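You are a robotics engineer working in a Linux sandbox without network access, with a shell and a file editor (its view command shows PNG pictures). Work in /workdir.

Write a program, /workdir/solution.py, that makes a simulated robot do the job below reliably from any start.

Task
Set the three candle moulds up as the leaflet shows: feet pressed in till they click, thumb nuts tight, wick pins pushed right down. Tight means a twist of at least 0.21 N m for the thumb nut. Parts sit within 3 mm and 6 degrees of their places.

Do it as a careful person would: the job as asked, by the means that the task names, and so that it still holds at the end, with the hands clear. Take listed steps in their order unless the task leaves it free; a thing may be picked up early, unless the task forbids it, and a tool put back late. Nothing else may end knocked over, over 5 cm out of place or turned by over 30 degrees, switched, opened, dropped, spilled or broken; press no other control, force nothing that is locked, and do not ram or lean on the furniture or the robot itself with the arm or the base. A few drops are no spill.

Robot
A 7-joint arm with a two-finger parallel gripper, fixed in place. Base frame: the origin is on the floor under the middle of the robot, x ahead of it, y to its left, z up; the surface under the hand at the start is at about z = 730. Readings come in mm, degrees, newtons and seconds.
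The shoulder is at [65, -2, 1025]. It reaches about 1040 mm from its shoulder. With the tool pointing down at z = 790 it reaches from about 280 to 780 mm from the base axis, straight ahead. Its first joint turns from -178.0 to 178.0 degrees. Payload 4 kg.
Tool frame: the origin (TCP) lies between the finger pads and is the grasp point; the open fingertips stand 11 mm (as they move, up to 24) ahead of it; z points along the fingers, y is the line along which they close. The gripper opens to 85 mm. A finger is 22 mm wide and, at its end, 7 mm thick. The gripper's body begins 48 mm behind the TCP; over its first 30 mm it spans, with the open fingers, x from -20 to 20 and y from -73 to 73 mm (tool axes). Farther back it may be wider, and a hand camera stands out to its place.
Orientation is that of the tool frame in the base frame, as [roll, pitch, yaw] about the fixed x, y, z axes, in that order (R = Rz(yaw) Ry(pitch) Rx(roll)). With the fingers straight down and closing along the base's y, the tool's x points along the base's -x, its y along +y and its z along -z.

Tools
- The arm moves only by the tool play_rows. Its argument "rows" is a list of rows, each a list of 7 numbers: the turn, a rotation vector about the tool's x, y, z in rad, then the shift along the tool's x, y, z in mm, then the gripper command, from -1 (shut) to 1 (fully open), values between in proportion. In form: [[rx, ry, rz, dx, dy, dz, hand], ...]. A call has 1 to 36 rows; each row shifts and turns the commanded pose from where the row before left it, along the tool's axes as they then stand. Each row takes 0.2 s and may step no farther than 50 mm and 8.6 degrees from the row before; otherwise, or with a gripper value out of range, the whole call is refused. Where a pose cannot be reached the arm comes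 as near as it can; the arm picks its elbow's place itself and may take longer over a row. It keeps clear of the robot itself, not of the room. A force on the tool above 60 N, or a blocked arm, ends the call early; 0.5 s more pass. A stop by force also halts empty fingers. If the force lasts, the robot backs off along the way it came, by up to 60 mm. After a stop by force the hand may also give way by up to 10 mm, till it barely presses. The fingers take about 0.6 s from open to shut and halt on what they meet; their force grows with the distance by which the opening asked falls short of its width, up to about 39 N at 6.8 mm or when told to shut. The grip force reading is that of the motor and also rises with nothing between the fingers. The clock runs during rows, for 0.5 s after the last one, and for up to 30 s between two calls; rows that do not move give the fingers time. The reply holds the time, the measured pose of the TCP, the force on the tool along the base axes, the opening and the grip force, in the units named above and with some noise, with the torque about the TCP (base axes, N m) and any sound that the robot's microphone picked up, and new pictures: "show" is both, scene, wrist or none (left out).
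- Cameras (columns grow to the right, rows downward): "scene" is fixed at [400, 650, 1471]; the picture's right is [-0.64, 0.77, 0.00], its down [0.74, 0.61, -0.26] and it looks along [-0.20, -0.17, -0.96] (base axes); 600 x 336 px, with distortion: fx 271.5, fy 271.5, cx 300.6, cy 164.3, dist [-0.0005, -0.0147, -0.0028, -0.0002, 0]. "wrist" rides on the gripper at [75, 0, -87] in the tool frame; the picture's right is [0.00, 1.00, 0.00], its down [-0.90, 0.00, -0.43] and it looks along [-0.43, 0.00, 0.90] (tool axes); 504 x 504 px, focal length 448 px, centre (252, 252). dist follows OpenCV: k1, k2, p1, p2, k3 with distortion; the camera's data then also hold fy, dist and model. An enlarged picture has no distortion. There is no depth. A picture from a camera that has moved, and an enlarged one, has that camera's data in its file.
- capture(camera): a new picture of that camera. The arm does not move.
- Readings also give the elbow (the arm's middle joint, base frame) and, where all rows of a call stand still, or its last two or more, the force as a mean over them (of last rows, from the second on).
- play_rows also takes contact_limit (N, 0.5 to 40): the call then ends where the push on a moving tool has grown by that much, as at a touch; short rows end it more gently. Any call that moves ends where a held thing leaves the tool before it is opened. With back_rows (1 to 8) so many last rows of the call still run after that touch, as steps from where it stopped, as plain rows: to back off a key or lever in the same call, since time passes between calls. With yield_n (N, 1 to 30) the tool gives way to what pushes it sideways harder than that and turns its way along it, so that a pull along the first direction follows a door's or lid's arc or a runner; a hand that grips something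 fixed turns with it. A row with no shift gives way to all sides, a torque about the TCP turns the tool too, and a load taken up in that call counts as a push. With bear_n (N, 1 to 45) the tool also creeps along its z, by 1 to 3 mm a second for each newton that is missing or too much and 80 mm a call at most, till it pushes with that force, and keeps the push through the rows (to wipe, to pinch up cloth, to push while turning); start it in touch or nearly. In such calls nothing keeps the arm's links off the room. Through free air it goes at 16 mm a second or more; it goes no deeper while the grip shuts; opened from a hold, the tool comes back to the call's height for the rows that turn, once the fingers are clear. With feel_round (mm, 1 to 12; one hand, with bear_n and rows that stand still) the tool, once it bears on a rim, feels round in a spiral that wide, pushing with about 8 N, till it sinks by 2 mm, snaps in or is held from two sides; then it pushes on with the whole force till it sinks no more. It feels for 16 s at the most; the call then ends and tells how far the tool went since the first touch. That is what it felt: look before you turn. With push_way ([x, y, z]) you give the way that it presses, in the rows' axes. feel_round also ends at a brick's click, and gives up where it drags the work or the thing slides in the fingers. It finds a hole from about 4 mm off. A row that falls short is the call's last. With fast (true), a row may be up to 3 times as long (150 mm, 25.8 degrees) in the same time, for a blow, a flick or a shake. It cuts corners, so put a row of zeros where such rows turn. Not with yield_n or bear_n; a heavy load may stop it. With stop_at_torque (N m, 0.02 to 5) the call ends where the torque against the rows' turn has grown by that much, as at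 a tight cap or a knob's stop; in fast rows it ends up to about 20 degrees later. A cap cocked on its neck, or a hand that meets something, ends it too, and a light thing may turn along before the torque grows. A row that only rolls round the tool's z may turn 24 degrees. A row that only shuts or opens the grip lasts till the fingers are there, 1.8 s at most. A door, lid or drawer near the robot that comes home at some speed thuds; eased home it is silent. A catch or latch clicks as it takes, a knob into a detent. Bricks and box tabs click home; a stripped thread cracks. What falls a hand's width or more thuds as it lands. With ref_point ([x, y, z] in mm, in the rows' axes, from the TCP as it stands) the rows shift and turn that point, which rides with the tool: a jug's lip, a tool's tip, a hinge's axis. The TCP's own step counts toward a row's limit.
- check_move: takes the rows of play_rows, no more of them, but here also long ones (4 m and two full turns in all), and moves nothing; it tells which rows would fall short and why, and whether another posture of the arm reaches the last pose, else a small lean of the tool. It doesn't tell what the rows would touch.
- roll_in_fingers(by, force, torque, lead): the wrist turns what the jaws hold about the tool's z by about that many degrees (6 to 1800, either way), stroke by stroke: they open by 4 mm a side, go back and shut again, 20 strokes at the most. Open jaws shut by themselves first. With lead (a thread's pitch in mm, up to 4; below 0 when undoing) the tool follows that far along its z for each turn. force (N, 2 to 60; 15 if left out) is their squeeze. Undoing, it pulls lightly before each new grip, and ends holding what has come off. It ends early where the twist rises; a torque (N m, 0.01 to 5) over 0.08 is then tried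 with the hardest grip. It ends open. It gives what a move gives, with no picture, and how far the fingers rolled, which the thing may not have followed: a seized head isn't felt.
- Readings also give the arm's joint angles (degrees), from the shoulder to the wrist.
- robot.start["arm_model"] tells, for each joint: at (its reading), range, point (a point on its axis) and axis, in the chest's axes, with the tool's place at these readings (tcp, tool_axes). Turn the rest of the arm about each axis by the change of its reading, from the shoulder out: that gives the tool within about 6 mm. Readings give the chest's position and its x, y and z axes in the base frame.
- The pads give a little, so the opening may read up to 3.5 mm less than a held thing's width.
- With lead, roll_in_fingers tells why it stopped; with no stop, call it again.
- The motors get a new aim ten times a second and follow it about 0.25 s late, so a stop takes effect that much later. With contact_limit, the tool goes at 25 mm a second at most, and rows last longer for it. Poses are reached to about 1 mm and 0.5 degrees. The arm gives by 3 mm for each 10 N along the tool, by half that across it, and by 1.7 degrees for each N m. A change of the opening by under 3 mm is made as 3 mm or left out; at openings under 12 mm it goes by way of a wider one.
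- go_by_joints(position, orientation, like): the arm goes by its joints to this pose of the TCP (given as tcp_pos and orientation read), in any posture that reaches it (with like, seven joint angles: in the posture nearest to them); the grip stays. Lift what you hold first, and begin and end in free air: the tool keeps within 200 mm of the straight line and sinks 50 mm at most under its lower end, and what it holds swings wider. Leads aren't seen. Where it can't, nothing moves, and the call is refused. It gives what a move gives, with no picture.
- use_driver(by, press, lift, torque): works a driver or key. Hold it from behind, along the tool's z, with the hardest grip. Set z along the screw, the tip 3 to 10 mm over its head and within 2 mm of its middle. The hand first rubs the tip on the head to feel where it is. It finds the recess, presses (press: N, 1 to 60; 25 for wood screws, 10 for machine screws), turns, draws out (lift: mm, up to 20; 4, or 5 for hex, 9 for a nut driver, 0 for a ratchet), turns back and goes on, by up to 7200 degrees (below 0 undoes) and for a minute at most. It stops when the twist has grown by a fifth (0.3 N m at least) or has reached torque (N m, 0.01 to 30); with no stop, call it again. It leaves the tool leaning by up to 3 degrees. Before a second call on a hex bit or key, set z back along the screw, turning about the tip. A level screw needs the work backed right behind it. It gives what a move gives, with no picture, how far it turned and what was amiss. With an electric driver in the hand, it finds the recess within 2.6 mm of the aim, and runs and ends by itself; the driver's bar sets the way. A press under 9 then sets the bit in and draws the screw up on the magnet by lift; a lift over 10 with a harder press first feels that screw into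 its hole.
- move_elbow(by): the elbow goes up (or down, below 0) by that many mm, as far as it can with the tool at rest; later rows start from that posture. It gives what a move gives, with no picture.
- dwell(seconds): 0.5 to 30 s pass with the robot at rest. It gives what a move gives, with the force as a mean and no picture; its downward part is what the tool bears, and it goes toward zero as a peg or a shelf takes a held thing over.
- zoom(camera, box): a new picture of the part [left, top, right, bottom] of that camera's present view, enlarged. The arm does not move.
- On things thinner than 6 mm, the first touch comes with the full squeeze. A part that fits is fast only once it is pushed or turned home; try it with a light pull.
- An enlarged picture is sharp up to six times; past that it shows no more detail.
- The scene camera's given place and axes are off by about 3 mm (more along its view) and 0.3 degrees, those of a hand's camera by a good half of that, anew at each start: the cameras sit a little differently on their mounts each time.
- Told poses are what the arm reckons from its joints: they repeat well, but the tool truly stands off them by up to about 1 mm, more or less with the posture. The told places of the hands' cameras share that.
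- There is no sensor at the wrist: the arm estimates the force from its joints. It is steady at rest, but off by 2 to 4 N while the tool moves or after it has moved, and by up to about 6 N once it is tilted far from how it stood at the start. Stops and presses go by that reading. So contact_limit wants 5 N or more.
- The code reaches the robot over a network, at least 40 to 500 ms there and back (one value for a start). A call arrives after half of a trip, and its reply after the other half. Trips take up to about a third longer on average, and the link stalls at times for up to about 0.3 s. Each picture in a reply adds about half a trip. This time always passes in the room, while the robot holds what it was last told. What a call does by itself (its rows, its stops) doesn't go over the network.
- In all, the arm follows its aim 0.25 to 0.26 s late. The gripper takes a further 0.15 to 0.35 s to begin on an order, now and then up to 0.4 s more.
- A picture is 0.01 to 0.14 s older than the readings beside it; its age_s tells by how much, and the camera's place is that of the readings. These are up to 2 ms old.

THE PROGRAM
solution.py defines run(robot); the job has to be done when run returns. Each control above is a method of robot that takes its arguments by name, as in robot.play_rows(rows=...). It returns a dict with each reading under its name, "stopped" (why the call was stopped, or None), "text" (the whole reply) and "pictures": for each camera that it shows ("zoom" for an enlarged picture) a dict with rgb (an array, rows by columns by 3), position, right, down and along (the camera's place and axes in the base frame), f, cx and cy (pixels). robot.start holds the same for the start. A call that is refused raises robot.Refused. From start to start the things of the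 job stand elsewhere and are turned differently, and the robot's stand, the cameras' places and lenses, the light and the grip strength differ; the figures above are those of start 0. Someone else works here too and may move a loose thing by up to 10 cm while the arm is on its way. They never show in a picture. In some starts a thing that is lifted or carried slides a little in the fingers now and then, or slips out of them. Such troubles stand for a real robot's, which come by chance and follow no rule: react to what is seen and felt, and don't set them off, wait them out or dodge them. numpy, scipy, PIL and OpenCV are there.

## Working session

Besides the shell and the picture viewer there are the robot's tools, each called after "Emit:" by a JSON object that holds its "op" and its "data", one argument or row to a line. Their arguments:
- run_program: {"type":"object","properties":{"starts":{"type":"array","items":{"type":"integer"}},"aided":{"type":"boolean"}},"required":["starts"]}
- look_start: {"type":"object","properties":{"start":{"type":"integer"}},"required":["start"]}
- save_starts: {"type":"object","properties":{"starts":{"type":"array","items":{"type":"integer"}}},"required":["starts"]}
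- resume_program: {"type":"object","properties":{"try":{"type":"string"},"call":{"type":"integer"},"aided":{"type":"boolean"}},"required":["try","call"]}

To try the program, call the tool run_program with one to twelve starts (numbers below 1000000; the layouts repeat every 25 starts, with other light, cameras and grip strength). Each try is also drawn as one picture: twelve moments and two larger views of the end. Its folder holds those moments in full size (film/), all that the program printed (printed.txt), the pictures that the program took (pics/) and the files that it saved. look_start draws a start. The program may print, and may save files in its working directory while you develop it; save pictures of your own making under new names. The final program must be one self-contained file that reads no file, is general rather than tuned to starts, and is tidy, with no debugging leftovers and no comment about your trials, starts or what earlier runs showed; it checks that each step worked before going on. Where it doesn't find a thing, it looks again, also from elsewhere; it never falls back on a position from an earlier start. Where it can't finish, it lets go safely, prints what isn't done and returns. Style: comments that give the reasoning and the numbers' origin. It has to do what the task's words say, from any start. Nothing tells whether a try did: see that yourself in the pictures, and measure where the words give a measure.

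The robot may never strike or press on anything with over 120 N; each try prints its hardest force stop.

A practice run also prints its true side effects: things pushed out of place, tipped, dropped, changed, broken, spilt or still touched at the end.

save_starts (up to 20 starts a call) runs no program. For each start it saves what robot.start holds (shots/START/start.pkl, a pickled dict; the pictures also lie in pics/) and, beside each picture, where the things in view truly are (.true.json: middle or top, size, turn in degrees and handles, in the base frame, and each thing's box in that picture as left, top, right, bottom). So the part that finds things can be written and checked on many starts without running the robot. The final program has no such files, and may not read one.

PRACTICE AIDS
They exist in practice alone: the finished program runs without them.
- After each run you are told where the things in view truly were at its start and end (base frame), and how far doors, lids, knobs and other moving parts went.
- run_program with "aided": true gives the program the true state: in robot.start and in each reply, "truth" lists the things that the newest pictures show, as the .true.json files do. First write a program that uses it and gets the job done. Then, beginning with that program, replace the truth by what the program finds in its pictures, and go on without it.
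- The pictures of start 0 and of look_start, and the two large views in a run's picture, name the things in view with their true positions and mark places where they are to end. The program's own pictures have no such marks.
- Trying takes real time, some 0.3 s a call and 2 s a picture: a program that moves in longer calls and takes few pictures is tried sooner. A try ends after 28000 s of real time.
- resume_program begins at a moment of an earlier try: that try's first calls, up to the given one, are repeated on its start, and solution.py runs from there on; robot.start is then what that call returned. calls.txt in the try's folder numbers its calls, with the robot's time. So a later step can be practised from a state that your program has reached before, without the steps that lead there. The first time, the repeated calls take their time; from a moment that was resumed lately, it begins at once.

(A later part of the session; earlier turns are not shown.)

```bash
cd /workdir && d=$(ls -d runs/032*); echo $d; tail -n 90 $d/arm.txt | cut -c1-220
```

```text
runs/032_start129
511 play_rows 19 1131.3 [453.7, 299.4, 924.0] [-179.7, 0.2, 16.3] [-0.6, 0.9, 0.9] [-0.13, -0.33, -0.04] 24.8 [34.8, 31.5, -3.3, 87.1, 1.6, 61.5, -22.0] stopped in row 3: the held thing left the tool; the commanded pose 
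512 play_rows 1 1132.3 [453.7, 299.4, 924.1] [-179.7, 0.2, 16.3] [-0.7, 0.9, 0.8] [-0.12, -0.34, -0.04] 24.8 [34.7, 31.5, -3.3, 87.1, 1.6, 61.5, -22.0] None
513 play_rows 2 1133.5 [453.4, 299.0, 964.5] [-179.6, 0.1, 16.3] [-0.2, -1.5, -0.6] [0.12, -0.06, -0.11] 24.8 [34.7, 29.0, -3.5, 83.3, 1.4, 67.7, -21.9] None
514 play_rows 12 1136.7 [532.0, 358.2, 1069.8] [179.9, -30.9, 37.1] [0.1, -0.3, -1.1] [0.18, -0.16, 0.02] 24.8 [31.2, 18.7, -8.2, 87.9, 4.9, 42.7, -3.9] None
516 play_rows 10 1139.9 [430.5, 461.3, 1071.3] [-179.9, -31.3, 50.9] [0.2, -1.2, 1.0] [0.29, 0.08, 0.04] 24.8 [41.6, 18.7, -13.2, 88.2, 7.7, 42.5, -6.2] None
518 play_rows 1 1143.3 [430.5, 461.2, 1071.3] [-179.9, -31.3, 50.9] [0.3, -1.2, 1.1] [0.28, 0.09, 0.05] 24.8 [41.6, 18.7, -13.2, 88.2, 7.7, 42.5, -6.2] None
519 play_rows 12 1146.6 [551.3, 468.0, 926.2] [179.3, -8.5, 73.8] [-1.6, -1.6, 1.2] [0.29, -0.38, -0.04] 24.8 [35.9, 52.4, -16.1, 48.6, 9.7, 72.5, 26.4] None
521 play_rows 2 1148.4 [552.6, 471.3, 902.1] [-179.8, -7.7, 73.7] [-0.4, 0.7, 2.3] [0.01, -0.15, 0.07] 24.8 [36.0, 54.8, -16.1, 47.8, 9.6, 72.0, 26.6] None
522 play_rows 1 1149.4 [553.5, 472.0, 889.9] [-179.9, -7.8, 73.2] [0.3, -0.3, 0.4] [0.03, -0.06, -0.03] 24.8 [36.0, 55.4, -15.8, 48.8, 9.7, 70.2, 26.0] None
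523 play_rows 2 1151.2 [554.0, 474.9, 866.2] [-179.8, -7.7, 73.2] [-2.2, -1.3, 1.5] [0.25, -0.43, -0.12] 24.8 [36.2, 57.0, -15.6, 49.8, 9.9, 67.7, 25.9] None
524 play_rows 1 1152.2 [554.3, 475.0, 866.8] [-179.8, -7.7, 73.2] [-2.1, -1.3, 1.6] [0.25, -0.42, -0.12] 24.8 [36.2, 57.0, -15.6, 49.9, 9.9, 67.7, 25.9] None
525 play_rows 1 1153.6 [554.9, 475.0, 868.0] [180.0, -7.7, 73.7] [-0.8, -0.4, 2.4] [0.08, -0.36, -0.11] 14.7 [36.2, 56.9, -15.7, 49.7, 10.0, 67.8, 26.3] None
526 play_rows 6 1155.6 [554.6, 475.4, 918.2] [-179.8, -7.7, 73.7] [0.3, -0.1, -0.4] [-0.05, 0.01, -0.14] 14.7 [36.6, 55.0, -15.9, 44.4, 9.5, 75.0, 26.7] None
527 play_rows 10 1158.6 [452.3, 491.2, 1021.7] [179.6, -7.4, 89.7] [-0.8, -0.9, 0.0] [0.22, -0.14, -0.05] 14.7 [41.5, 43.7, -19.6, 48.7, 9.5, 83.0, 33.8] None
530 play_rows 1 1160.6 [450.9, 491.8, 1016.0] [-179.9, -7.6, 89.6] [2.2, -1.4, -0.3] [0.13, 0.36, -0.02] 14.7 [41.2, 43.8, -19.7, 49.6, 9.2, 82.1, 33.8] None
531 play_rows 1 1161.7 [450.4, 491.5, 1010.6] [-179.9, -7.6, 89.6] [0.9, -1.0, 1.8] [0.09, 0.21, 0.02] 14.7 [41.1, 43.7, -19.8, 50.8, 9.2, 81.0, 33.7] None
532 play_rows 1 1162.7 [450.2, 491.4, 1004.6] [-179.9, -7.5, 89.6] [0.5, 0.7, 0.4] [-0.12, 0.07, 0.04] 14.7 [41.0, 43.8, -19.7, 51.7, 9.3, 80.1, 33.7] None
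535 play_rows 1 1164.7 [450.6, 491.6, 1002.2] [179.8, -6.9, 89.2] [-0.3, -0.5, 1.6] [0.01, -0.06, 0.06] 14.7 [41.6, 44.1, -19.3, 51.5, 9.7, 80.3, 33.0] None
536 play_rows 1 1165.7 [450.5, 491.6, 999.7] [179.7, -6.9, 89.2] [-0.1, 0.0, 0.9] [-0.07, -0.09, 0.11] 14.7 [41.5, 44.1, -19.3, 52.0, 9.8, 79.8, 33.0] None
537 play_rows 1 1166.7 [450.5, 491.8, 996.6] [179.7, -6.9, 89.2] [-1.3, 1.1, 1.3] [-0.22, -0.31, 0.05] 14.7 [41.5, 44.1, -19.3, 52.4, 9.8, 79.3, 32.9] None
538 play_rows 1 1167.7 [450.5, 491.6, 994.3] [179.7, -6.9, 89.2] [-0.9, -0.7, 0.5] [0.09, -0.25, 0.08] 14.7 [41.5, 44.2, -19.3, 52.7, 9.8, 78.9, 32.9] None
539 play_rows 36 1175.7 [450.7, 492.2, 922.1] [179.7, -6.7, 89.2] [-0.2, -2.0, 1.2] [-0.1, -0.26, 0.01] 14.7 [41.0, 46.8, -18.7, 61.3, 10.7, 68.1, 32.2] None
540 play_rows 21 1179.4 [451.2, 492.0, 897.8] [179.7, -6.9, 89.2] [-0.1, -1.5, 2.6] [0.04, -0.11, 0.04] 14.7 [40.8, 47.9, -18.6, 63.7, 10.9, 64.5, 32.2] stopped in row 14: the force on the tool changed by as much as was 
541 play_rows 1 1180.6 [450.5, 493.4, 897.7] [179.7, -6.9, 89.2] [0.0, -1.1, 2.3] [0.2, -0.19, 0.0] 24.5 [40.9, 48.0, -18.6, 63.5, 10.9, 64.6, 32.1] None
542 play_rows 3 1182.0 [450.1, 485.7, 957.2] [179.7, -6.9, 89.2] [-0.1, -1.4, -0.8] [0.15, -0.05, -0.09] 24.5 [40.4, 44.5, -19.3, 59.1, 10.1, 72.4, 32.8] None
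544 play_rows 1 1184.4 [450.2, 485.8, 958.1] [179.7, -6.9, 89.2] [0.4, -0.6, -0.5] [0.02, 0.02, -0.09] 0.0 [40.5, 44.5, -19.2, 59.0, 10.1, 72.6, 32.9] None
545 play_rows 6 1186.4 [449.8, 492.7, 930.6] [-179.9, -0.1, 89.2] [-0.7, -0.1, -0.1] [-0.05, -0.19, 0.06] 0.0 [45.9, 50.3, -14.5, 51.0, 11.2, 79.7, 31.9] None
546 play_rows 1 1187.4 [450.3, 493.8, 924.9] [-180.0, -0.2, 89.2] [-1.3, 0.0, 1.1] [-0.07, -0.32, -0.04] 0.0 [45.9, 50.6, -14.5, 51.5, 11.3, 78.9, 31.8] None
547 play_rows 1 1188.4 [450.0, 492.8, 919.2] [-180.0, -0.2, 89.2] [-0.3, -1.2, 2.2] [0.06, -0.17, -0.06] 0.0 [45.8, 50.7, -14.5, 52.4, 11.3, 77.9, 31.7] None
548 play_rows 1 1189.4 [450.0, 493.0, 914.2] [-180.0, -0.2, 89.2] [-0.6, 0.3, 1.4] [-0.1, -0.19, 0.03] 0.0 [45.8, 50.9, -14.5, 52.9, 11.3, 77.2, 31.7] None
549 play_rows 12 1192.2 [450.7, 492.6, 906.8] [-180.0, -0.2, 89.2] [0.3, -0.8, 1.9] [-0.01, -0.01, -0.02] 0.0 [45.7, 51.2, -14.4, 53.7, 11.4, 76.1, 31.6] stopped in row 10: the force on the tool changed by as much as was
550 play_rows 3 1193.7 [450.0, 492.4, 956.3] [-179.9, -0.2, 89.2] [0.0, 0.2, 0.1] [-0.08, -0.07, -0.07] 0.0 [46.1, 49.5, -14.6, 47.9, 11.0, 83.5, 32.3] None
551 play_rows 1 1195.1 [450.5, 492.4, 956.6] [-180.0, -0.2, 89.2] [-0.4, 0.2, 0.6] [-0.1, -0.15, -0.08] 24.8 [46.1, 49.5, -14.6, 47.8, 11.0, 83.6, 32.3] None
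552 play_rows 1 1197.8 [450.5, 492.4, 956.6] [-180.0, -0.2, 89.2] [-0.3, 0.3, 0.7] [-0.11, -0.14, -0.08] 24.8 [46.1, 49.5, -14.6, 47.8, 11.0, 83.6, 32.3] None
553 play_rows 23 1203.3 [552.1, 421.9, 927.6] [-179.4, -0.8, -44.9] [1.2, -1.4, 0.3] [0.23, 0.19, 0.03] 24.8 [45.0, 52.3, 11.8, 46.2, -8.7, 81.4, -81.4] None
555 play_rows 2 1205.1 [554.1, 421.8, 902.3] [-179.7, 0.0, -44.9] [-0.7, 0.4, 1.3] [-0.02, -0.16, 0.01] 24.8 [44.4, 53.8, 11.3, 47.8, -9.3, 78.8, -80.7] None
556 play_rows 1 1206.0 [553.2, 422.1, 889.4] [179.9, 0.4, -44.8] [0.7, -0.8, -0.2] [0.06, 0.07, -0.16] 24.8 [44.2, 54.6, 11.0, 48.4, -9.6, 77.8, -80.5] None
557 play_rows 2 1207.7 [552.7, 422.4, 866.3] [-180.0, -0.1, -44.8] [-1.2, -1.6, 1.2] [0.19, -0.3, 0.07] 24.8 [44.7, 55.6, 11.1, 50.9, -9.4, 74.3, -80.6] None
558 play_rows 1 1208.8 [554.0, 422.0, 868.1] [-179.9, -0.1, -44.8] [0.3, -0.3, 0.7] [0.0, -0.07, 0.02] 24.8 [44.6, 55.5, 11.1, 50.6, -9.4, 74.5, -80.5] None
559 play_rows 1 1210.2 [553.8, 422.0, 867.8] [-180.0, -0.1, -44.8] [0.1, -0.1, 0.7] [-0.03, -0.09, 0.02] 14.7 [44.6, 55.5, 11.1, 50.6, -9.4, 74.5, -80.5] None
560 play_rows 6 1212.2 [553.3, 422.2, 917.3] [-180.0, -0.1, -44.8] [0.9, 0.3, 0.1] [-0.05, 0.08, -0.04] 14.7 [44.4, 53.5, 11.4, 45.6, -9.1, 81.5, -81.1] None
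561 play_rows 26 1218.3 [450.9, 418.0, 1022.3] [-179.8, 0.0, 89.3] [0.3, -0.4, 1.5] [0.07, -0.08, -0.02] 14.7 [40.2, 39.0, -14.6, 55.9, 9.0, 86.1, 37.0] None
564 play_rows 1 1220.3 [449.5, 418.5, 1016.1] [179.9, 0.7, 89.8] [-0.6, -0.2, 1.5] [-0.02, -0.26, 0.06] 14.7 [40.7, 39.3, -14.4, 56.5, 9.6, 85.6, 36.9] None
565 play_rows 1 1221.3 [449.6, 418.8, 1010.7] [179.9, 0.7, 89.8] [0.4, -1.8, 0.2] [0.31, -0.05, 0.05] 14.7 [40.7, 39.4, -14.4, 57.3, 9.6, 84.7, 36.9] None
566 play_rows 1 1222.3 [449.9, 419.1, 1005.9] [179.9, 0.7, 89.8] [-0.8, 0.1, 1.1] [-0.08, -0.12, 0.07] 14.7 [40.6, 39.6, -14.4, 58.0, 9.7, 83.9, 36.8] None
569 play_rows 1 1224.4 [449.5, 418.8, 1001.6] [179.9, 0.7, 89.3] [-0.5, -1.2, 2.5] [0.14, -0.09, 0.13] 14.7 [40.6, 39.6, -14.3, 58.6, 9.6, 83.3, 36.3] None
570 play_rows 1 1225.4 [449.7, 418.7, 999.9] [179.9, 0.7, 89.3] [-0.6, -0.9, 1.5] [0.1, -0.16, 0.07] 14.7 [40.6, 39.6, -14.3, 58.9, 9.6, 82.9, 36.3] None
571 play_rows 1 1226.4 [449.8, 419.0, 997.6] [179.9, 0.7, 89.3] [-0.4, -0.5, 3.0] [0.04, -0.19, 0.1] 14.7 [40.6, 39.7, -14.3, 59.2, 9.7, 82.5, 36.2] None
572 play_rows 1 1227.3 [450.8, 418.5, 994.0] [179.9, 0.7, 89.2] [-0.5, -1.7, 3.2] [0.26, -0.15, 0.0] 14.7 [40.5, 39.9, -14.3, 59.5, 9.7, 82.1, 36.3] None
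573 play_rows 36 1235.4 [450.5, 418.7, 921.9] [179.8, 0.3, 89.2] [-0.5, -0.2, 0.2] [-0.05, -0.16, -0.12] 14.7 [40.0, 42.4, -14.1, 68.5, 10.4, 70.4, 35.2] None
574 play_rows 20 1239.8 [450.1, 418.0, 892.5] [179.8, 0.3, 89.2] [1.1, 0.8, 1.5] [-0.14, 0.21, 0.02] 14.7 [39.9, 43.9, -13.9, 71.3, 10.9, 66.1, 34.8] stopped in row 18: the force on the tool changed by as much as was ask
575 play_rows 1 1241.2 [450.1, 418.1, 892.5] [179.8, 0.3, 89.3] [1.2, 1.0, 0.9] [-0.12, 0.19, 0.02] 24.5 [39.9, 43.9, -13.9, 71.3, 10.9, 66.1, 34.8] None
576 play_rows 4 1242.8 [450.4, 418.2, 952.2] [179.8, 0.3, 89.3] [1.4, -1.3, -1.1] [0.16, 0.22, 0.01] 24.5 [39.9, 41.0, -14.5, 65.5, 10.2, 74.8, 35.6] None
578 play_rows 1 1245.4 [450.4, 418.3, 952.3] [179.8, 0.3, 89.2] [0.2, -0.2, -0.8] [0.0, 0.07, 0.0] 0.0 [39.9, 41.0, -14.5, 65.4, 10.2, 74.9, 35.6] None
579 play_rows 12 1248.6 [449.2, 417.9, 928.8] [-180.0, 0.3, 44.4] [1.3, 0.0, 1.7] [0.0, 0.01, 0.01] 0.0 [44.7, 41.2, -4.3, 68.2, 3.0, 71.0, -4.5] None
580 play_rows 1 1249.6 [450.9, 418.9, 920.5] [-179.8, -0.1, 43.9] [-1.6, 0.2, 1.7] [-0.11, -0.27, -0.03] 0.0 [44.5, 41.5, -4.3, 69.1, 2.8, 69.3, -4.8] None
581 play_rows 1 1250.6 [449.8, 419.1, 916.0] [-179.8, -0.2, 43.9] [0.0, 1.0, -0.4] [-0.12, -0.04, 0.0] 0.0 [44.6, 41.7, -4.3, 69.8, 2.8, 68.5, -4.9] None
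582 play_rows 1 1251.7 [449.9, 418.3, 911.9] [-179.8, -0.1, 43.9] [0.1, -0.3, 2.2] [0.05, -0.04, -0.05] 0.0 [44.5, 41.8, -4.3, 70.3, 2.9, 67.9, -4.9] None
583 play_rows 12 1254.2 [449.6, 418.2, 906.3] [-179.8, -0.1, 43.9] [-1.1, -0.2, 2.7] [-0.08, -0.19, 0.06] 0.0 [44.5, 42.1, -4.3, 70.8, 2.9, 67.1, -5.0] stopped in row 9: the force on the tool changed by as much as was as
584 play_rows 3 1255.7 [449.7, 418.2, 956.6] [-179.7, -0.2, 43.9] [-2.1, 0.7, -1.2] [-0.09, -0.29, -0.11] 0.0 [44.5, 39.7, -4.5, 65.8, 2.8, 74.5, -4.8] None
585 play_rows 1 1257.0 [449.9, 418.3, 956.5] [-179.8, -0.2, 43.9] [-2.3, 0.8, -1.0] [-0.12, -0.3, -0.1] 24.8 [44.5, 39.7, -4.5, 65.7, 2.8, 74.5, -4.8] None
586 play_rows 1 1260.0 [449.9, 418.3, 956.5] [-179.8, -0.2, 43.9] [-2.4, 0.8, -1.0] [-0.11, -0.31, -0.1] 24.8 [44.5, 39.7, -4.5, 65.7, 2.8, 74.5, -4.8] None
587 play_rows 19 1264.7 [552.6, 358.0, 927.7] [-179.0, -0.2, -54.9] [0.0, -0.5, 0.6] [0.06, -0.02, 0.06] 24.8 [44.0, 45.9, 17.8, 60.2, -13.0, 74.6, -83.0] None
589 play_rows 2 1266.6 [553.0, 356.7, 902.3] [-178.8, 0.5, -55.4] [0.4, -2.2, 1.3] [0.19, -0.02, 0.03] 24.8 [43.5, 46.8, 17.3, 63.2, -13.9, 70.6, -82.5] None
590 play_rows 1 1267.6 [552.9, 357.4, 890.7] [-178.3, 0.1, -55.4] [0.7, -0.6, 0.4] [0.16, -0.01, 0.02] 24.8 [44.0, 47.2, 17.4, 64.8, -13.8, 68.3, -82.6] None
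591 play_rows 2 1269.4 [553.2, 357.5, 867.3] [-178.8, 0.2, -55.0] [0.7, -1.0, 3.3] [0.13, -0.03, 0.01] 24.8 [43.7, 48.9, 16.9, 65.7, -14.1, 66.1, -81.9] None
592 play_rows 1 1270.4 [553.4, 357.5, 867.6] [-178.8, 0.2, -55.0] [0.8, -1.0, 3.1] [0.14, -0.02, 0.0] 24.8 [43.7, 48.9, 16.9, 65.7, -14.1, 66.1, -81.9] None
593 play_rows 1 1271.8 [553.3, 357.5, 867.6] [-178.8, 0.2, -55.0] [0.8, -1.0, 3.2] [0.13, -0.02, 0.01] 14.7 [43.7, 48.9, 16.9, 65.8, -14.1, 66.1, -81.9] None
594 play_rows 6 1273.8 [554.1, 356.9, 917.4] [-178.8, 0.2, -55.0] [-0.1, 0.2, -0.9] [0.03, 0.1, -0.14] 14.7 [43.6, 46.2, 17.4, 61.5, -13.3, 72.9, -82.6] None
595 play_rows 27 1280.1 [449.5, 343.7, 1023.6] [-179.9, 0.0, 89.6] [1.2, -0.9, 0.3] [0.08, 0.13, -0.08] 14.7 [33.8, 30.8, -13.3, 69.9, 6.8, 80.1, 43.1] None
598 play_rows 1 1282.2 [449.0, 343.5, 1015.1] [179.7, -1.0, 89.6] [1.2, -0.3, 1.1] [0.01, 0.0, -0.02] 14.7 [33.2, 30.3, -13.5, 72.4, 6.5, 77.1, 43.3] None
599 play_rows 1 1283.2 [448.9, 343.3, 1007.7] [179.8, -0.9, 89.6] [1.5, 0.2, 1.0] [-0.02, 0.03, -0.07] 14.7 [33.2, 30.6, -13.5, 73.3, 6.6, 76.1, 43.2] None
600 play_rows 1 1284.2 [449.0, 343.6, 1004.3] [179.7, -0.9, 89.6] [0.7, -1.7, 2.3] [0.23, -0.07, 0.03] 14.7 [33.2, 30.7, -13.5, 73.7, 6.6, 75.5, 43.2] None
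603 play_rows 1 1286.3 [449.3, 343.7, 1000.6] [179.7, -0.9, 89.0] [0.9, -0.8, 2.5] [0.11, 0.08, 0.06] 14.7 [33.2, 30.9, -13.3, 74.1, 6.6, 74.9, 42.6] None
604 play_rows 1 1287.3 [449.0, 343.8, 997.5] [179.7, -0.9, 89.1] [-0.8, 0.1, 1.8] [-0.03, -0.33, 0.04] 14.7 [33.2, 31.0, -13.4, 74.6, 6.6, 74.4, 42.6] None
605 play_rows 1 1288.3 [448.9, 343.5, 995.3] [179.7, -0.9, 89.1] [0.0, 0.4, 1.6] [-0.16, -0.15, 0.03] 14.7 [33.2, 31.0, -13.4, 74.9, 6.7, 74.0, 42.6] None
606 play_rows 1 1289.3 [448.8, 343.4, 992.4] [179.7, -1.0, 89.0] [-0.2, -1.8, 0.6] [0.21, -0.15, 0.06] 14.7 [33.1, 31.0, -13.4, 75.4, 6.7, 73.4, 42.6] None
607 play_rows 36 1297.4 [449.5, 343.9, 921.1] [179.7, -0.9, 89.1] [1.1, 0.3, 1.7] [-0.02, -0.02, -0.08] 14.7 [33.2, 34.8, -13.0, 82.8, 7.9, 62.4, 41.6] None
608 play_rows 20 1301.9 [449.5, 343.9, 890.4] [179.7, -0.9, 89.1] [0.2, -1.5, 1.2] [0.05, 0.0, 0.14] 14.7 [33.3, 36.9, -12.8, 85.3, 8.5, 57.9, 41.1] stopped in row 18: the force on the tool changed by as much as was aske
609 play_rows 1 1303.3 [450.0, 344.9, 890.4] [179.7, -0.9, 89.1] [-0.8, -1.6, 1.0] [0.31, -0.16, 0.03] 24.5 [33.4, 37.1, -12.8, 85.1, 8.5, 58.0, 41.0] None
610 play_rows 3 1304.7 [448.7, 344.1, 951.1] [179.7, -1.0, 89.1] [0.0, 0.2, 0.0] [-0.04, -0.03, -0.11] 24.5 [32.9, 33.1, -13.7, 80.0, 7.6, 66.9, 41.8] None
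612 play_rows 1 1307.4 [449.0, 344.1, 950.6] [179.7, -0.9, 89.1] [0.1, 0.3, 0.3] [-0.05, -0.03, -0.1] 0.0 [32.9, 33.2, -13.6, 80.0, 7.6, 67.0, 41.8] None
613 play_rows 9 1310.1 [449.3, 343.1, 928.5] [-179.9, -0.1, 111.7] [0.2, -0.7, 1.6] [0.2, 0.02, 0.03] 0.0 [30.1, 35.7, -18.9, 81.0, 11.9, 65.4, 61.0] None
614 play_rows 1 1311.1 [448.2, 343.9, 921.5] [-179.9, -0.1, 111.7] [-0.5, -0.2, 0.9] [0.07, -0.07, 0.04] 0.0 [30.2, 36.1, -18.8, 81.6, 12.0, 64.3, 60.8] None
615 play_rows 1 1312.1 [448.9, 343.4, 916.1] [-179.9, -0.1, 111.7] [0.4, -0.5, 0.7] [0.04, -0.11, 0.03] 0.0 [30.2, 36.4, -18.8, 82.1, 12.2, 63.6, 60.7] None
616 play_rows 1 1313.1 [449.3, 343.6, 913.0] [-179.9, -0.1, 111.7] [-0.9, -0.7, 2.7] [0.12, -0.26, 0.06] 0.0 [30.2, 36.6, -18.7, 82.4, 12.3, 63.0, 60.7] None
617 play_rows 12 1315.7 [449.0, 342.8, 906.5] [180.0, -0.1, 111.7] [-0.5, 1.3, 3.3] [-0.17, -0.16, -0.06] 0.0 [30.1, 36.9, -18.7, 83.2, 12.5, 61.9, 60.5] stopped in row 9: the force on the tool changed by as much as was 
618 play_rows 3 1317.0 [449.2, 342.4, 956.8] [179.9, -0.2, 111.7] [-0.9, -1.4, -0.5] [0.1, -0.18, -0.18] 0.0 [29.7, 33.9, -19.6, 78.5, 11.4, 69.3, 61.5] None
619 play_rows 1 1318.5 [449.1, 342.7, 956.4] [179.9, -0.1, 111.7] [-0.8, -1.1, -0.3] [0.03, -0.2, -0.16] 24.8 [29.8, 34.0, -19.6, 78.4, 11.4, 69.4, 61.5] None
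620 play_rows 4 1320.3 [448.0, 342.2, 1070.5] [179.6, -0.3, 111.7] [-0.9, 0.8, 0.0] [-0.14, -0.23, -0.05] 24.8 [30.2, 30.1, -20.6, 63.5, 10.1, 87.5, 63.2] None
```

```bash
cd /workdir && d=$(ls -d runs/032*); grep -E "turned|wrench|TROUBLE|==" $d/log.txt | cut -c1-200; grep -n "" $d/arm.txt | sed -n '40,175p' | awk '{print}' | cut -c1-170 | sed -E 's/ \[[-0-9., ]+\] (None|stopped.*)$/ \1/' | tail -n 100
```

```text
 367      0 == thumb nut [452.6 543.6 863.5] y111.4 t0.0 real 0s
 375    932   turned 206.0 total 2102 twist -0.07 w 44.4
 380    938 == thumb nut [451.3 295.9 863.7] y93.2 t0.0 real 24s
 388    957   turned 120.0 total 2102 twist 0.0 w 44.4
 393    966 == thumb nut [452.4 543.7 862.5] y-95.7 t0.0 real 40s
 404    982   turned 30 total 2132 twist 0.0 w 28.7
 405    983   wrench 7 False
 416    998   turned 30 total 2132 twist 0.21 w 28.7
 417   1000   wrench 8 False
 428   1015   turned 30 total 2162 twist 0.05 w 28.7
 429   1017   wrench 7 False
 440   1032   turned 30 total 2162 twist 0.04 w 28.7
 441   1034   wrench 8 False
 452   1049   turned 30 total 2192 twist 0.45 w 28.7
 453   1050   wrench 7 True
 464   1065   turned 30 total 2192 twist 0.19 w 29.0
 465   1066   wrench 8 False
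 477   1082   turned 30 total 2222 twist 0.17 w 29.0
 478   1084   wrench 8 False
 488   1097   turned 10 total 2232 twist 0.33 w 29.0
 489   1098   wrench 8 True
 498   1111   turned 10 total 2202 twist 0.59 w 29.0
 499   1113   wrench 7 True
 508   1126   turned 10 total 2242 twist 0.26 w 29.0
 509   1127   wrench 8 True
 509   1127 == wick pin [556.2 479.3 739. ] y-86.6 t0.9 real 142s
 511   1131 !! TROUBLE Trouble('stopped in row 3: the held thing left the tool; the commanded pose is now the measured one') check:1300 < travel:1306 < take:1485 < install:1653 < finish:1808 < attend_
 551   1195 == wick pin [556.3 420.9 739. ] y-89.9 t0.9 real 180s
 585   1257 == wick pin [556.1 358.2 739. ] y-100.2 t0.9 real 214s
76:452 play_rows 2 1048.8 [451.1, 543.6, 894.1] [-179.9, 0.0, 24.5] [-0.3, -0.9, 0.2] [0.15, 0.12, 0.45] 28.7 None
77:453 play_rows 1 1050.2 [451.7, 543.3, 894.1] [-179.9, 0.0, 23.8] [0.4, -0.1, 0.4] [0.09, 0.05, 0.08] 39.2 None
78:454 play_rows 1 1051.4 [451.6, 543.4, 894.1] [-179.9, 0.0, 23.8] [0.3, 0.0, 0.3] [0.1, 0.04, 0.09] 45.1 None
79:455 play_rows 12 1054.6 [451.0, 295.9, 912.3] [179.8, -0.3, 37.1] [1.2, -1.3, 0.2] [0.04, 0.08, 0.13] 45.1 None
80:457 play_rows 1 1056.5 [451.7, 295.2, 906.4] [-179.8, 0.0, 32.6] [-0.2, -1.3, 1.1] [0.21, -0.04, -0.01] 45.1 None
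81:458 play_rows 1 1057.5 [451.0, 296.1, 900.5] [-179.8, 0.0, 32.7] [-0.5, -0.6, 1.8] [0.06, -0.04, -0.08] 45.1 None
82:459 play_rows 1 1058.5 [450.6, 294.7, 896.5] [-179.8, 0.0, 32.7] [-0.9, -0.8, 0.1] [0.1, -0.1, 0.01] 45.1 None
83:460 play_rows 1 1059.5 [450.6, 294.8, 892.3] [-179.8, 0.0, 32.7] [1.0, -0.1, 1.2] [-0.09, 0.14, 0.05] 45.1 None
84:461 play_rows 1 1061.5 [450.8, 295.6, 893.0] [-179.7, 0.0, 32.8] [-2.6, -0.3, 4.2] [-0.15, -0.02, 0.01] 28.7 None
85:462 play_rows 2 1062.7 [450.8, 295.6, 892.9] [-179.7, 0.0, 23.3] [-3.5, -0.6, 1.3] [0.07, -0.12, 0.08] 28.7 None
86:463 play_rows 2 1063.9 [450.8, 295.6, 892.9] [-179.6, 0.0, 13.3] [-2.8, 0.0, 4.5] [-0.27, -0.08, 0.2] 28.7 None
87:464 play_rows 2 1065.1 [450.9, 295.7, 892.9] [-179.7, 0.3, 3.3] [-2.1, 1.2, 0.9] [-0.14, -0.03, 0.19] 29.0 None
88:465 play_rows 1 1066.5 [451.7, 295.3, 892.7] [-179.9, -0.1, 3.0] [-0.9, 0.5, 0.1] [-0.23, -0.13, -0.07] 39.2 None
89:466 play_rows 1 1068.1 [451.5, 295.3, 892.8] [-179.9, -0.1, 3.0] [-0.8, 0.4, 0.1] [-0.22, -0.11, -0.08] 45.1 None
90:467 play_rows 1 1069.1 [451.3, 295.7, 911.9] [-179.8, -0.2, 3.0] [-0.9, 1.0, 0.1] [-0.11, -0.23, -0.06] 45.1 None
91:468 play_rows 10 1071.9 [451.5, 296.7, 913.0] [-179.9, 0.3, 36.7] [-0.8, 0.1, 1.5] [-0.03, -0.14, -0.08] 45.1 None
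92:470 play_rows 1 1073.8 [451.4, 295.0, 905.8] [-179.9, 0.2, 33.0] [1.6, -1.4, 0.7] [0.16, 0.21, 0.02] 45.1 None
93:471 play_rows 1 1074.8 [451.5, 295.1, 901.9] [-179.9, 0.2, 33.0] [1.5, -1.0, 1.2] [0.18, 0.16, -0.05] 45.1 None
94:472 play_rows 1 1075.8 [451.5, 295.3, 896.3] [-179.9, 0.2, 33.0] [0.6, 1.0, 1.4] [-0.31, 0.04, 0.04] 45.1 None
95:473 play_rows 1 1076.8 [450.2, 295.7, 892.3] [-179.9, 0.2, 33.0] [0.7, 0.0, 1.1] [-0.08, -0.01, 0.05] 45.1 None
96:474 play_rows 1 1078.8 [450.3, 295.6, 892.5] [-179.9, 0.2, 33.1] [0.3, -0.2, 0.6] [-0.31, -0.09, 0.14] 29.0 None
97:475 play_rows 2 1080.0 [450.3, 295.7, 892.4] [-179.9, 0.2, 23.4] [1.6, -1.7, 2.6] [0.38, 0.15, 0.26] 29.0 None
98:476 play_rows 2 1081.2 [450.2, 295.7, 892.4] [-179.9, 0.2, 13.3] [0.2, -1.4, 0.5] [-0.09, 0.1, 0.32] 29.0 None
99:477 play_rows 2 1082.4 [450.2, 295.8, 892.3] [-179.8, 0.2, 3.4] [0.1, -0.9, 0.9] [0.24, 0.12, 0.17] 29.0 None
100:478 play_rows 1 1083.8 [450.1, 295.8, 892.3] [-179.8, 0.2, 2.8] [0.3, -0.8, 1.0] [0.0, 0.1, 0.05] 39.2 None
101:479 play_rows 1 1085.2 [450.2, 295.8, 892.4] [-179.8, 0.2, 2.8] [0.3, -1.0, 1.0] [0.02, 0.12, 0.05] 45.1 None
102:480 play_rows 2 1086.5 [451.7, 295.6, 912.8] [-179.8, 0.1, 2.8] [-1.7, -2.7, 0.2] [0.34, -0.32, -0.2] 45.1 None
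103:481 play_rows 10 1089.3 [451.6, 296.6, 912.8] [-179.9, 0.2, 37.0] [-0.4, -1.3, 0.4] [0.21, -0.27, 0.04] 45.1 None
104:483 play_rows 1 1091.1 [451.2, 294.1, 906.3] [-179.7, -0.3, 33.5] [-0.2, -1.2, -0.2] [0.2, -0.17, -0.13] 45.1 None
105:484 play_rows 1 1092.2 [450.8, 295.5, 900.2] [-179.7, -0.2, 33.5] [-0.2, -0.1, 0.0] [0.14, -0.08, -0.05] 45.1 None
106:485 play_rows 1 1093.1 [450.6, 294.4, 895.7] [-179.7, -0.2, 33.5] [-0.8, -1.4, 0.1] [0.24, -0.23, -0.08] 45.1 None
107:486 play_rows 1 1094.2 [451.0, 295.6, 892.1] [-179.7, -0.3, 33.5] [0.2, -2.1, 0.0] [0.3, -0.23, -0.02] 45.1 None
108:487 play_rows 1 1095.8 [450.6, 295.7, 891.9] [-179.6, -0.3, 33.6] [0.1, 1.1, 2.3] [-0.15, -0.17, 0.11] 28.7 None
109:488 play_rows 2 1097.0 [450.7, 295.8, 891.9] [-179.7, -0.1, 24.3] [-2.8, 0.3, 4.0] [-0.03, -0.1, 0.33] 29.0 None
110:489 play_rows 1 1098.4 [451.0, 295.8, 891.9] [-180.0, -0.5, 23.6] [-1.5, -1.1, 0.2] [0.14, -0.3, -0.13] 39.2 None
111:490 play_rows 1 1099.9 [451.0, 295.7, 892.1] [-180.0, -0.5, 23.6] [-1.6, -1.1, 0.2] [0.14, -0.31, -0.13] 45.1 None
112:491 play_rows 12 1103.1 [452.4, 543.9, 912.4] [-179.9, 0.3, 53.9] [-0.4, 0.0, -0.5] [-0.05, -0.07, 0.04] 45.1 None
113:493 play_rows 1 1105.0 [451.9, 542.7, 906.7] [-179.8, -0.2, 54.3] [-1.4, 0.3, 1.5] [-0.06, -0.24, 0.06] 45.1 None
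114:494 play_rows 1 1106.0 [451.4, 542.8, 901.0] [-179.8, -0.2, 54.4] [0.2, -0.4, 0.5] [0.08, -0.05, 0.08] 45.1 None
115:495 play_rows 1 1107.0 [451.6, 543.2, 896.3] [-179.8, -0.2, 54.3] [-1.1, -0.6, 2.3] [0.06, -0.28, 0.07] 45.1 None
116:496 play_rows 1 1108.0 [451.4, 543.0, 892.2] [-179.8, -0.2, 54.3] [0.9, 0.0, 2.1] [0.03, 0.04, 0.06] 45.1 None
117:497 play_rows 1 1110.0 [451.1, 543.4, 892.6] [-179.8, -0.2, 54.4] [-0.2, 0.1, 2.9] [0.13, 0.02, 0.1] 28.7 None
118:498 play_rows 2 1111.3 [450.8, 543.2, 892.6] [-179.7, -0.2, 45.4] [-0.7, 1.1, 1.1] [-0.09, -0.12, 0.59] 29.0 None
119:499 play_rows 1 1112.7 [450.9, 543.2, 892.7] [-179.7, -0.2, 44.7] [-0.8, -0.1, 0.9] [-0.05, -0.15, -0.01] 39.2 None
120:500 play_rows 1 1114.1 [450.8, 543.2, 892.6] [-179.7, -0.2, 44.7] [-0.8, -0.3, 0.9] [-0.02, -0.15, 0.0] 45.1 None
121:501 play_rows 12 1117.3 [450.7, 295.9, 912.9] [179.9, -0.1, 37.0] [0.4, 0.6, 0.9] [-0.2, 0.07, 0.1] 45.1 None
122:503 play_rows 3 1119.6 [451.6, 295.5, 906.1] [179.9, 0.0, 24.2] [0.0, -0.9, 0.6] [0.13, 0.03, 0.03] 45.1 None
123:504 play_rows 1 1120.6 [452.0, 295.7, 900.6] [179.9, -0.1, 24.3] [-0.1, 0.2, 3.1] [-0.08, -0.11, 0.06] 45.1 None
124:505 play_rows 1 1121.7 [450.8, 295.2, 896.2] [179.9, 0.0, 24.3] [-0.7, 0.1, 1.1] [-0.01, -0.14, 0.02] 45.1 None
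125:506 play_rows 1 1122.7 [451.0, 295.5, 892.0] [179.9, 0.0, 24.3] [-0.4, -0.8, 1.6] [0.03, -0.08, -0.1] 45.1 None
126:507 play_rows 1 1124.3 [450.9, 295.9, 892.3] [179.9, 0.0, 24.3] [-2.5, -0.7, 0.5] [-0.09, -0.12, -0.02] 28.7 None
127:508 play_rows 2 1125.5 [451.1, 295.9, 892.3] [-180.0, 0.1, 14.8] [-2.1, 1.2, 1.6] [-0.15, -0.32, 0.26] 29.0 None
128:509 play_rows 1 1126.9 [451.4, 295.5, 892.4] [-179.9, 0.1, 14.1] [-0.4, -1.2, 2.0] [0.12, -0.28, -0.15] 39.2 None
129:510 play_rows 1 1130.0 [451.2, 295.9, 892.4] [-179.9, 0.1, 14.1] [-1.0, -1.1, 1.6] [0.13, -0.29, -0.18] 29.0 None
130:511 play_rows 19 1131.3 [453.7, 299.4, 924.0] [-179.7, 0.2, 16.3] [-0.6, 0.9, 0.9] [-0.13, -0.33, -0.04] 24.8 stopped in ro
131:512 play_rows 1 1132.3 [453.7, 299.4, 924.1] [-179.7, 0.2, 16.3] [-0.7, 0.9, 0.8] [-0.12, -0.34, -0.04] 24.8 None
132:513 play_rows 2 1133.5 [453.4, 299.0, 964.5] [-179.6, 0.1, 16.3] [-0.2, -1.5, -0.6] [0.12, -0.06, -0.11] 24.8 None
133:514 play_rows 12 1136.7 [532.0, 358.2, 1069.8] [179.9, -30.9, 37.1] [0.1, -0.3, -1.1] [0.18, -0.16, 0.02] 24.8 None
134:516 play_rows 10 1139.9 [430.5, 461.3, 1071.3] [-179.9, -31.3, 50.9] [0.2, -1.2, 1.0] [0.29, 0.08, 0.04] 24.8 None
135:518 play_rows 1 1143.3 [430.5, 461.2, 1071.3] [-179.9, -31.3, 50.9] [0.3, -1.2, 1.1] [0.28, 0.09, 0.05] 24.8 None
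136:519 play_rows 12 1146.6 [551.3, 468.0, 926.2] [179.3, -8.5, 73.8] [-1.6, -1.6, 1.2] [0.29, -0.38, -0.04] 24.8 None
137:521 play_rows 2 1148.4 [552.6, 471.3, 902.1] [-179.8, -7.7, 73.7] [-0.4, 0.7, 2.3] [0.01, -0.15, 0.07] 24.8 None
138:522 play_rows 1 1149.4 [553.5, 472.0, 889.9] [-179.9, -7.8, 73.2] [0.3, -0.3, 0.4] [0.03, -0.06, -0.03] 24.8 None
139:523 play_rows 2 1151.2 [554.0, 474.9, 866.2] [-179.8, -7.7, 73.2] [-2.2, -1.3, 1.5] [0.25, -0.43, -0.12] 24.8 None
140:524 play_rows 1 1152.2 [554.3, 475.0, 866.8] [-179.8, -7.7, 73.2] [-2.1, -1.3, 1.6] [0.25, -0.42, -0.12] 24.8 None
141:525 play_rows 1 1153.6 [554.9, 475.0, 868.0] [180.0, -7.7, 73.7] [-0.8, -0.4, 2.4] [0.08, -0.36, -0.11] 14.7 None
142:526 play_rows 6 1155.6 [554.6, 475.4, 918.2] [-179.8, -7.7, 73.7] [0.3, -0.1, -0.4] [-0.05, 0.01, -0.14] 14.7 None
143:527 play_rows 10 1158.6 [452.3, 491.2, 1021.7] [179.6, -7.4, 89.7] [-0.8, -0.9, 0.0] [0.22, -0.14, -0.05] 14.7 None
144:530 play_rows 1 1160.6 [450.9, 491.8, 1016.0] [-179.9, -7.6, 89.6] [2.2, -1.4, -0.3] [0.13, 0.36, -0.02] 14.7 None
145:531 play_rows 1 1161.7 [450.4, 491.5, 1010.6] [-179.9, -7.6, 89.6] [0.9, -1.0, 1.8] [0.09, 0.21, 0.02] 14.7 None
146:532 play_rows 1 1162.7 [450.2, 491.4, 1004.6] [-179.9, -7.5, 89.6] [0.5, 0.7, 0.4] [-0.12, 0.07, 0.04] 14.7 None
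147:535 play_rows 1 1164.7 [450.6, 491.6, 1002.2] [179.8, -6.9, 89.2] [-0.3, -0.5, 1.6] [0.01, -0.06, 0.06] 14.7 None
148:536 play_rows 1 1165.7 [450.5, 491.6, 999.7] [179.7, -6.9, 89.2] [-0.1, 0.0, 0.9] [-0.07, -0.09, 0.11] 14.7 None
149:537 play_rows 1 1166.7 [450.5, 491.8, 996.6] [179.7, -6.9, 89.2] [-1.3, 1.1, 1.3] [-0.22, -0.31, 0.05] 14.7 None
150:538 play_rows 1 1167.7 [450.5, 491.6, 994.3] [179.7, -6.9, 89.2] [-0.9, -0.7, 0.5] [0.09, -0.25, 0.08] 14.7 None
151:539 play_rows 36 1175.7 [450.7, 492.2, 922.1] [179.7, -6.7, 89.2] [-0.2, -2.0, 1.2] [-0.1, -0.26, 0.01] 14.7 None
152:540 play_rows 21 1179.4 [451.2, 492.0, 897.8] [179.7, -6.9, 89.2] [-0.1, -1.5, 2.6] [0.04, -0.11, 0.04] 14.7 stopped in ro
153:541 play_rows 1 1180.6 [450.5, 493.4, 897.7] [179.7, -6.9, 89.2] [0.0, -1.1, 2.3] [0.2, -0.19, 0.0] 24.5 None
154:542 play_rows 3 1182.0 [450.1, 485.7, 957.2] [179.7, -6.9, 89.2] [-0.1, -1.4, -0.8] [0.15, -0.05, -0.09] 24.5 None
155:544 play_rows 1 1184.4 [450.2, 485.8, 958.1] [179.7, -6.9, 89.2] [0.4, -0.6, -0.5] [0.02, 0.02, -0.09] 0.0 None
156:545 play_rows 6 1186.4 [449.8, 492.7, 930.6] [-179.9, -0.1, 89.2] [-0.7, -0.1, -0.1] [-0.05, -0.19, 0.06] 0.0 None
157:546 play_rows 1 1187.4 [450.3, 493.8, 924.9] [-180.0, -0.2, 89.2] [-1.3, 0.0, 1.1] [-0.07, -0.32, -0.04] 0.0 None
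158:547 play_rows 1 1188.4 [450.0, 492.8, 919.2] [-180.0, -0.2, 89.2] [-0.3, -1.2, 2.2] [0.06, -0.17, -0.06] 0.0 None
159:548 play_rows 1 1189.4 [450.0, 493.0, 914.2] [-180.0, -0.2, 89.2] [-0.6, 0.3, 1.4] [-0.1, -0.19, 0.03] 0.0 None
160:549 play_rows 12 1192.2 [450.7, 492.6, 906.8] [-180.0, -0.2, 89.2] [0.3, -0.8, 1.9] [-0.01, -0.01, -0.02] 0.0 stopped in r
161:550 play_rows 3 1193.7 [450.0, 492.4, 956.3] [-179.9, -0.2, 89.2] [0.0, 0.2, 0.1] [-0.08, -0.07, -0.07] 0.0 None
162:551 play_rows 1 1195.1 [450.5, 492.4, 956.6] [-180.0, -0.2, 89.2] [-0.4, 0.2, 0.6] [-0.1, -0.15, -0.08] 24.8 None
163:552 play_rows 1 1197.8 [450.5, 492.4, 956.6] [-180.0, -0.2, 89.2] [-0.3, 0.3, 0.7] [-0.11, -0.14, -0.08] 24.8 None
164:553 play_rows 23 1203.3 [552.1, 421.9, 927.6] [-179.4, -0.8, -44.9] [1.2, -1.4, 0.3] [0.23, 0.19, 0.03] 24.8 None
165:555 play_rows 2 1205.1 [554.1, 421.8, 902.3] [-179.7, 0.0, -44.9] [-0.7, 0.4, 1.3] [-0.02, -0.16, 0.01] 24.8 None
166:556 play_rows 1 1206.0 [553.2, 422.1, 889.4] [179.9, 0.4, -44.8] [0.7, -0.8, -0.2] [0.06, 0.07, -0.16] 24.8 None
167:557 play_rows 2 1207.7 [552.7, 422.4, 866.3] [-180.0, -0.1, -44.8] [-1.2, -1.6, 1.2] [0.19, -0.3, 0.07] 24.8 None
168:558 play_rows 1 1208.8 [554.0, 422.0, 868.1] [-179.9, -0.1, -44.8] [0.3, -0.3, 0.7] [0.0, -0.07, 0.02] 24.8 None
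169:559 play_rows 1 1210.2 [553.8, 422.0, 867.8] [-180.0, -0.1, -44.8] [0.1, -0.1, 0.7] [-0.03, -0.09, 0.02] 14.7 None
170:560 play_rows 6 1212.2 [553.3, 422.2, 917.3] [-180.0, -0.1, -44.8] [0.9, 0.3, 0.1] [-0.05, 0.08, -0.04] 14.7 None
171:561 play_rows 26 1218.3 [450.9, 418.0, 1022.3] [-179.8, 0.0, 89.3] [0.3, -0.4, 1.5] [0.07, -0.08, -0.02] 14.7 None
172:564 play_rows 1 1220.3 [449.5, 418.5, 1016.1] [179.9, 0.7, 89.8] [-0.6, -0.2, 1.5] [-0.02, -0.26, 0.06] 14.7 None
173:565 play_rows 1 1221.3 [449.6, 418.8, 1010.7] [179.9, 0.7, 89.8] [0.4, -1.8, 0.2] [0.31, -0.05, 0.05] 14.7 None
174:566 play_rows 1 1222.3 [449.9, 419.1, 1005.9] [179.9, 0.7, 89.8] [-0.8, 0.1, 1.1] [-0.08, -0.12, 0.07] 14.7 None
175:569 play_rows 1 1224.4 [449.5, 418.8, 1001.6] [179.9, 0.7, 89.3] [-0.5, -1.2, 2.5] [0.14, -0.09, 0.13] 14.7 None
```

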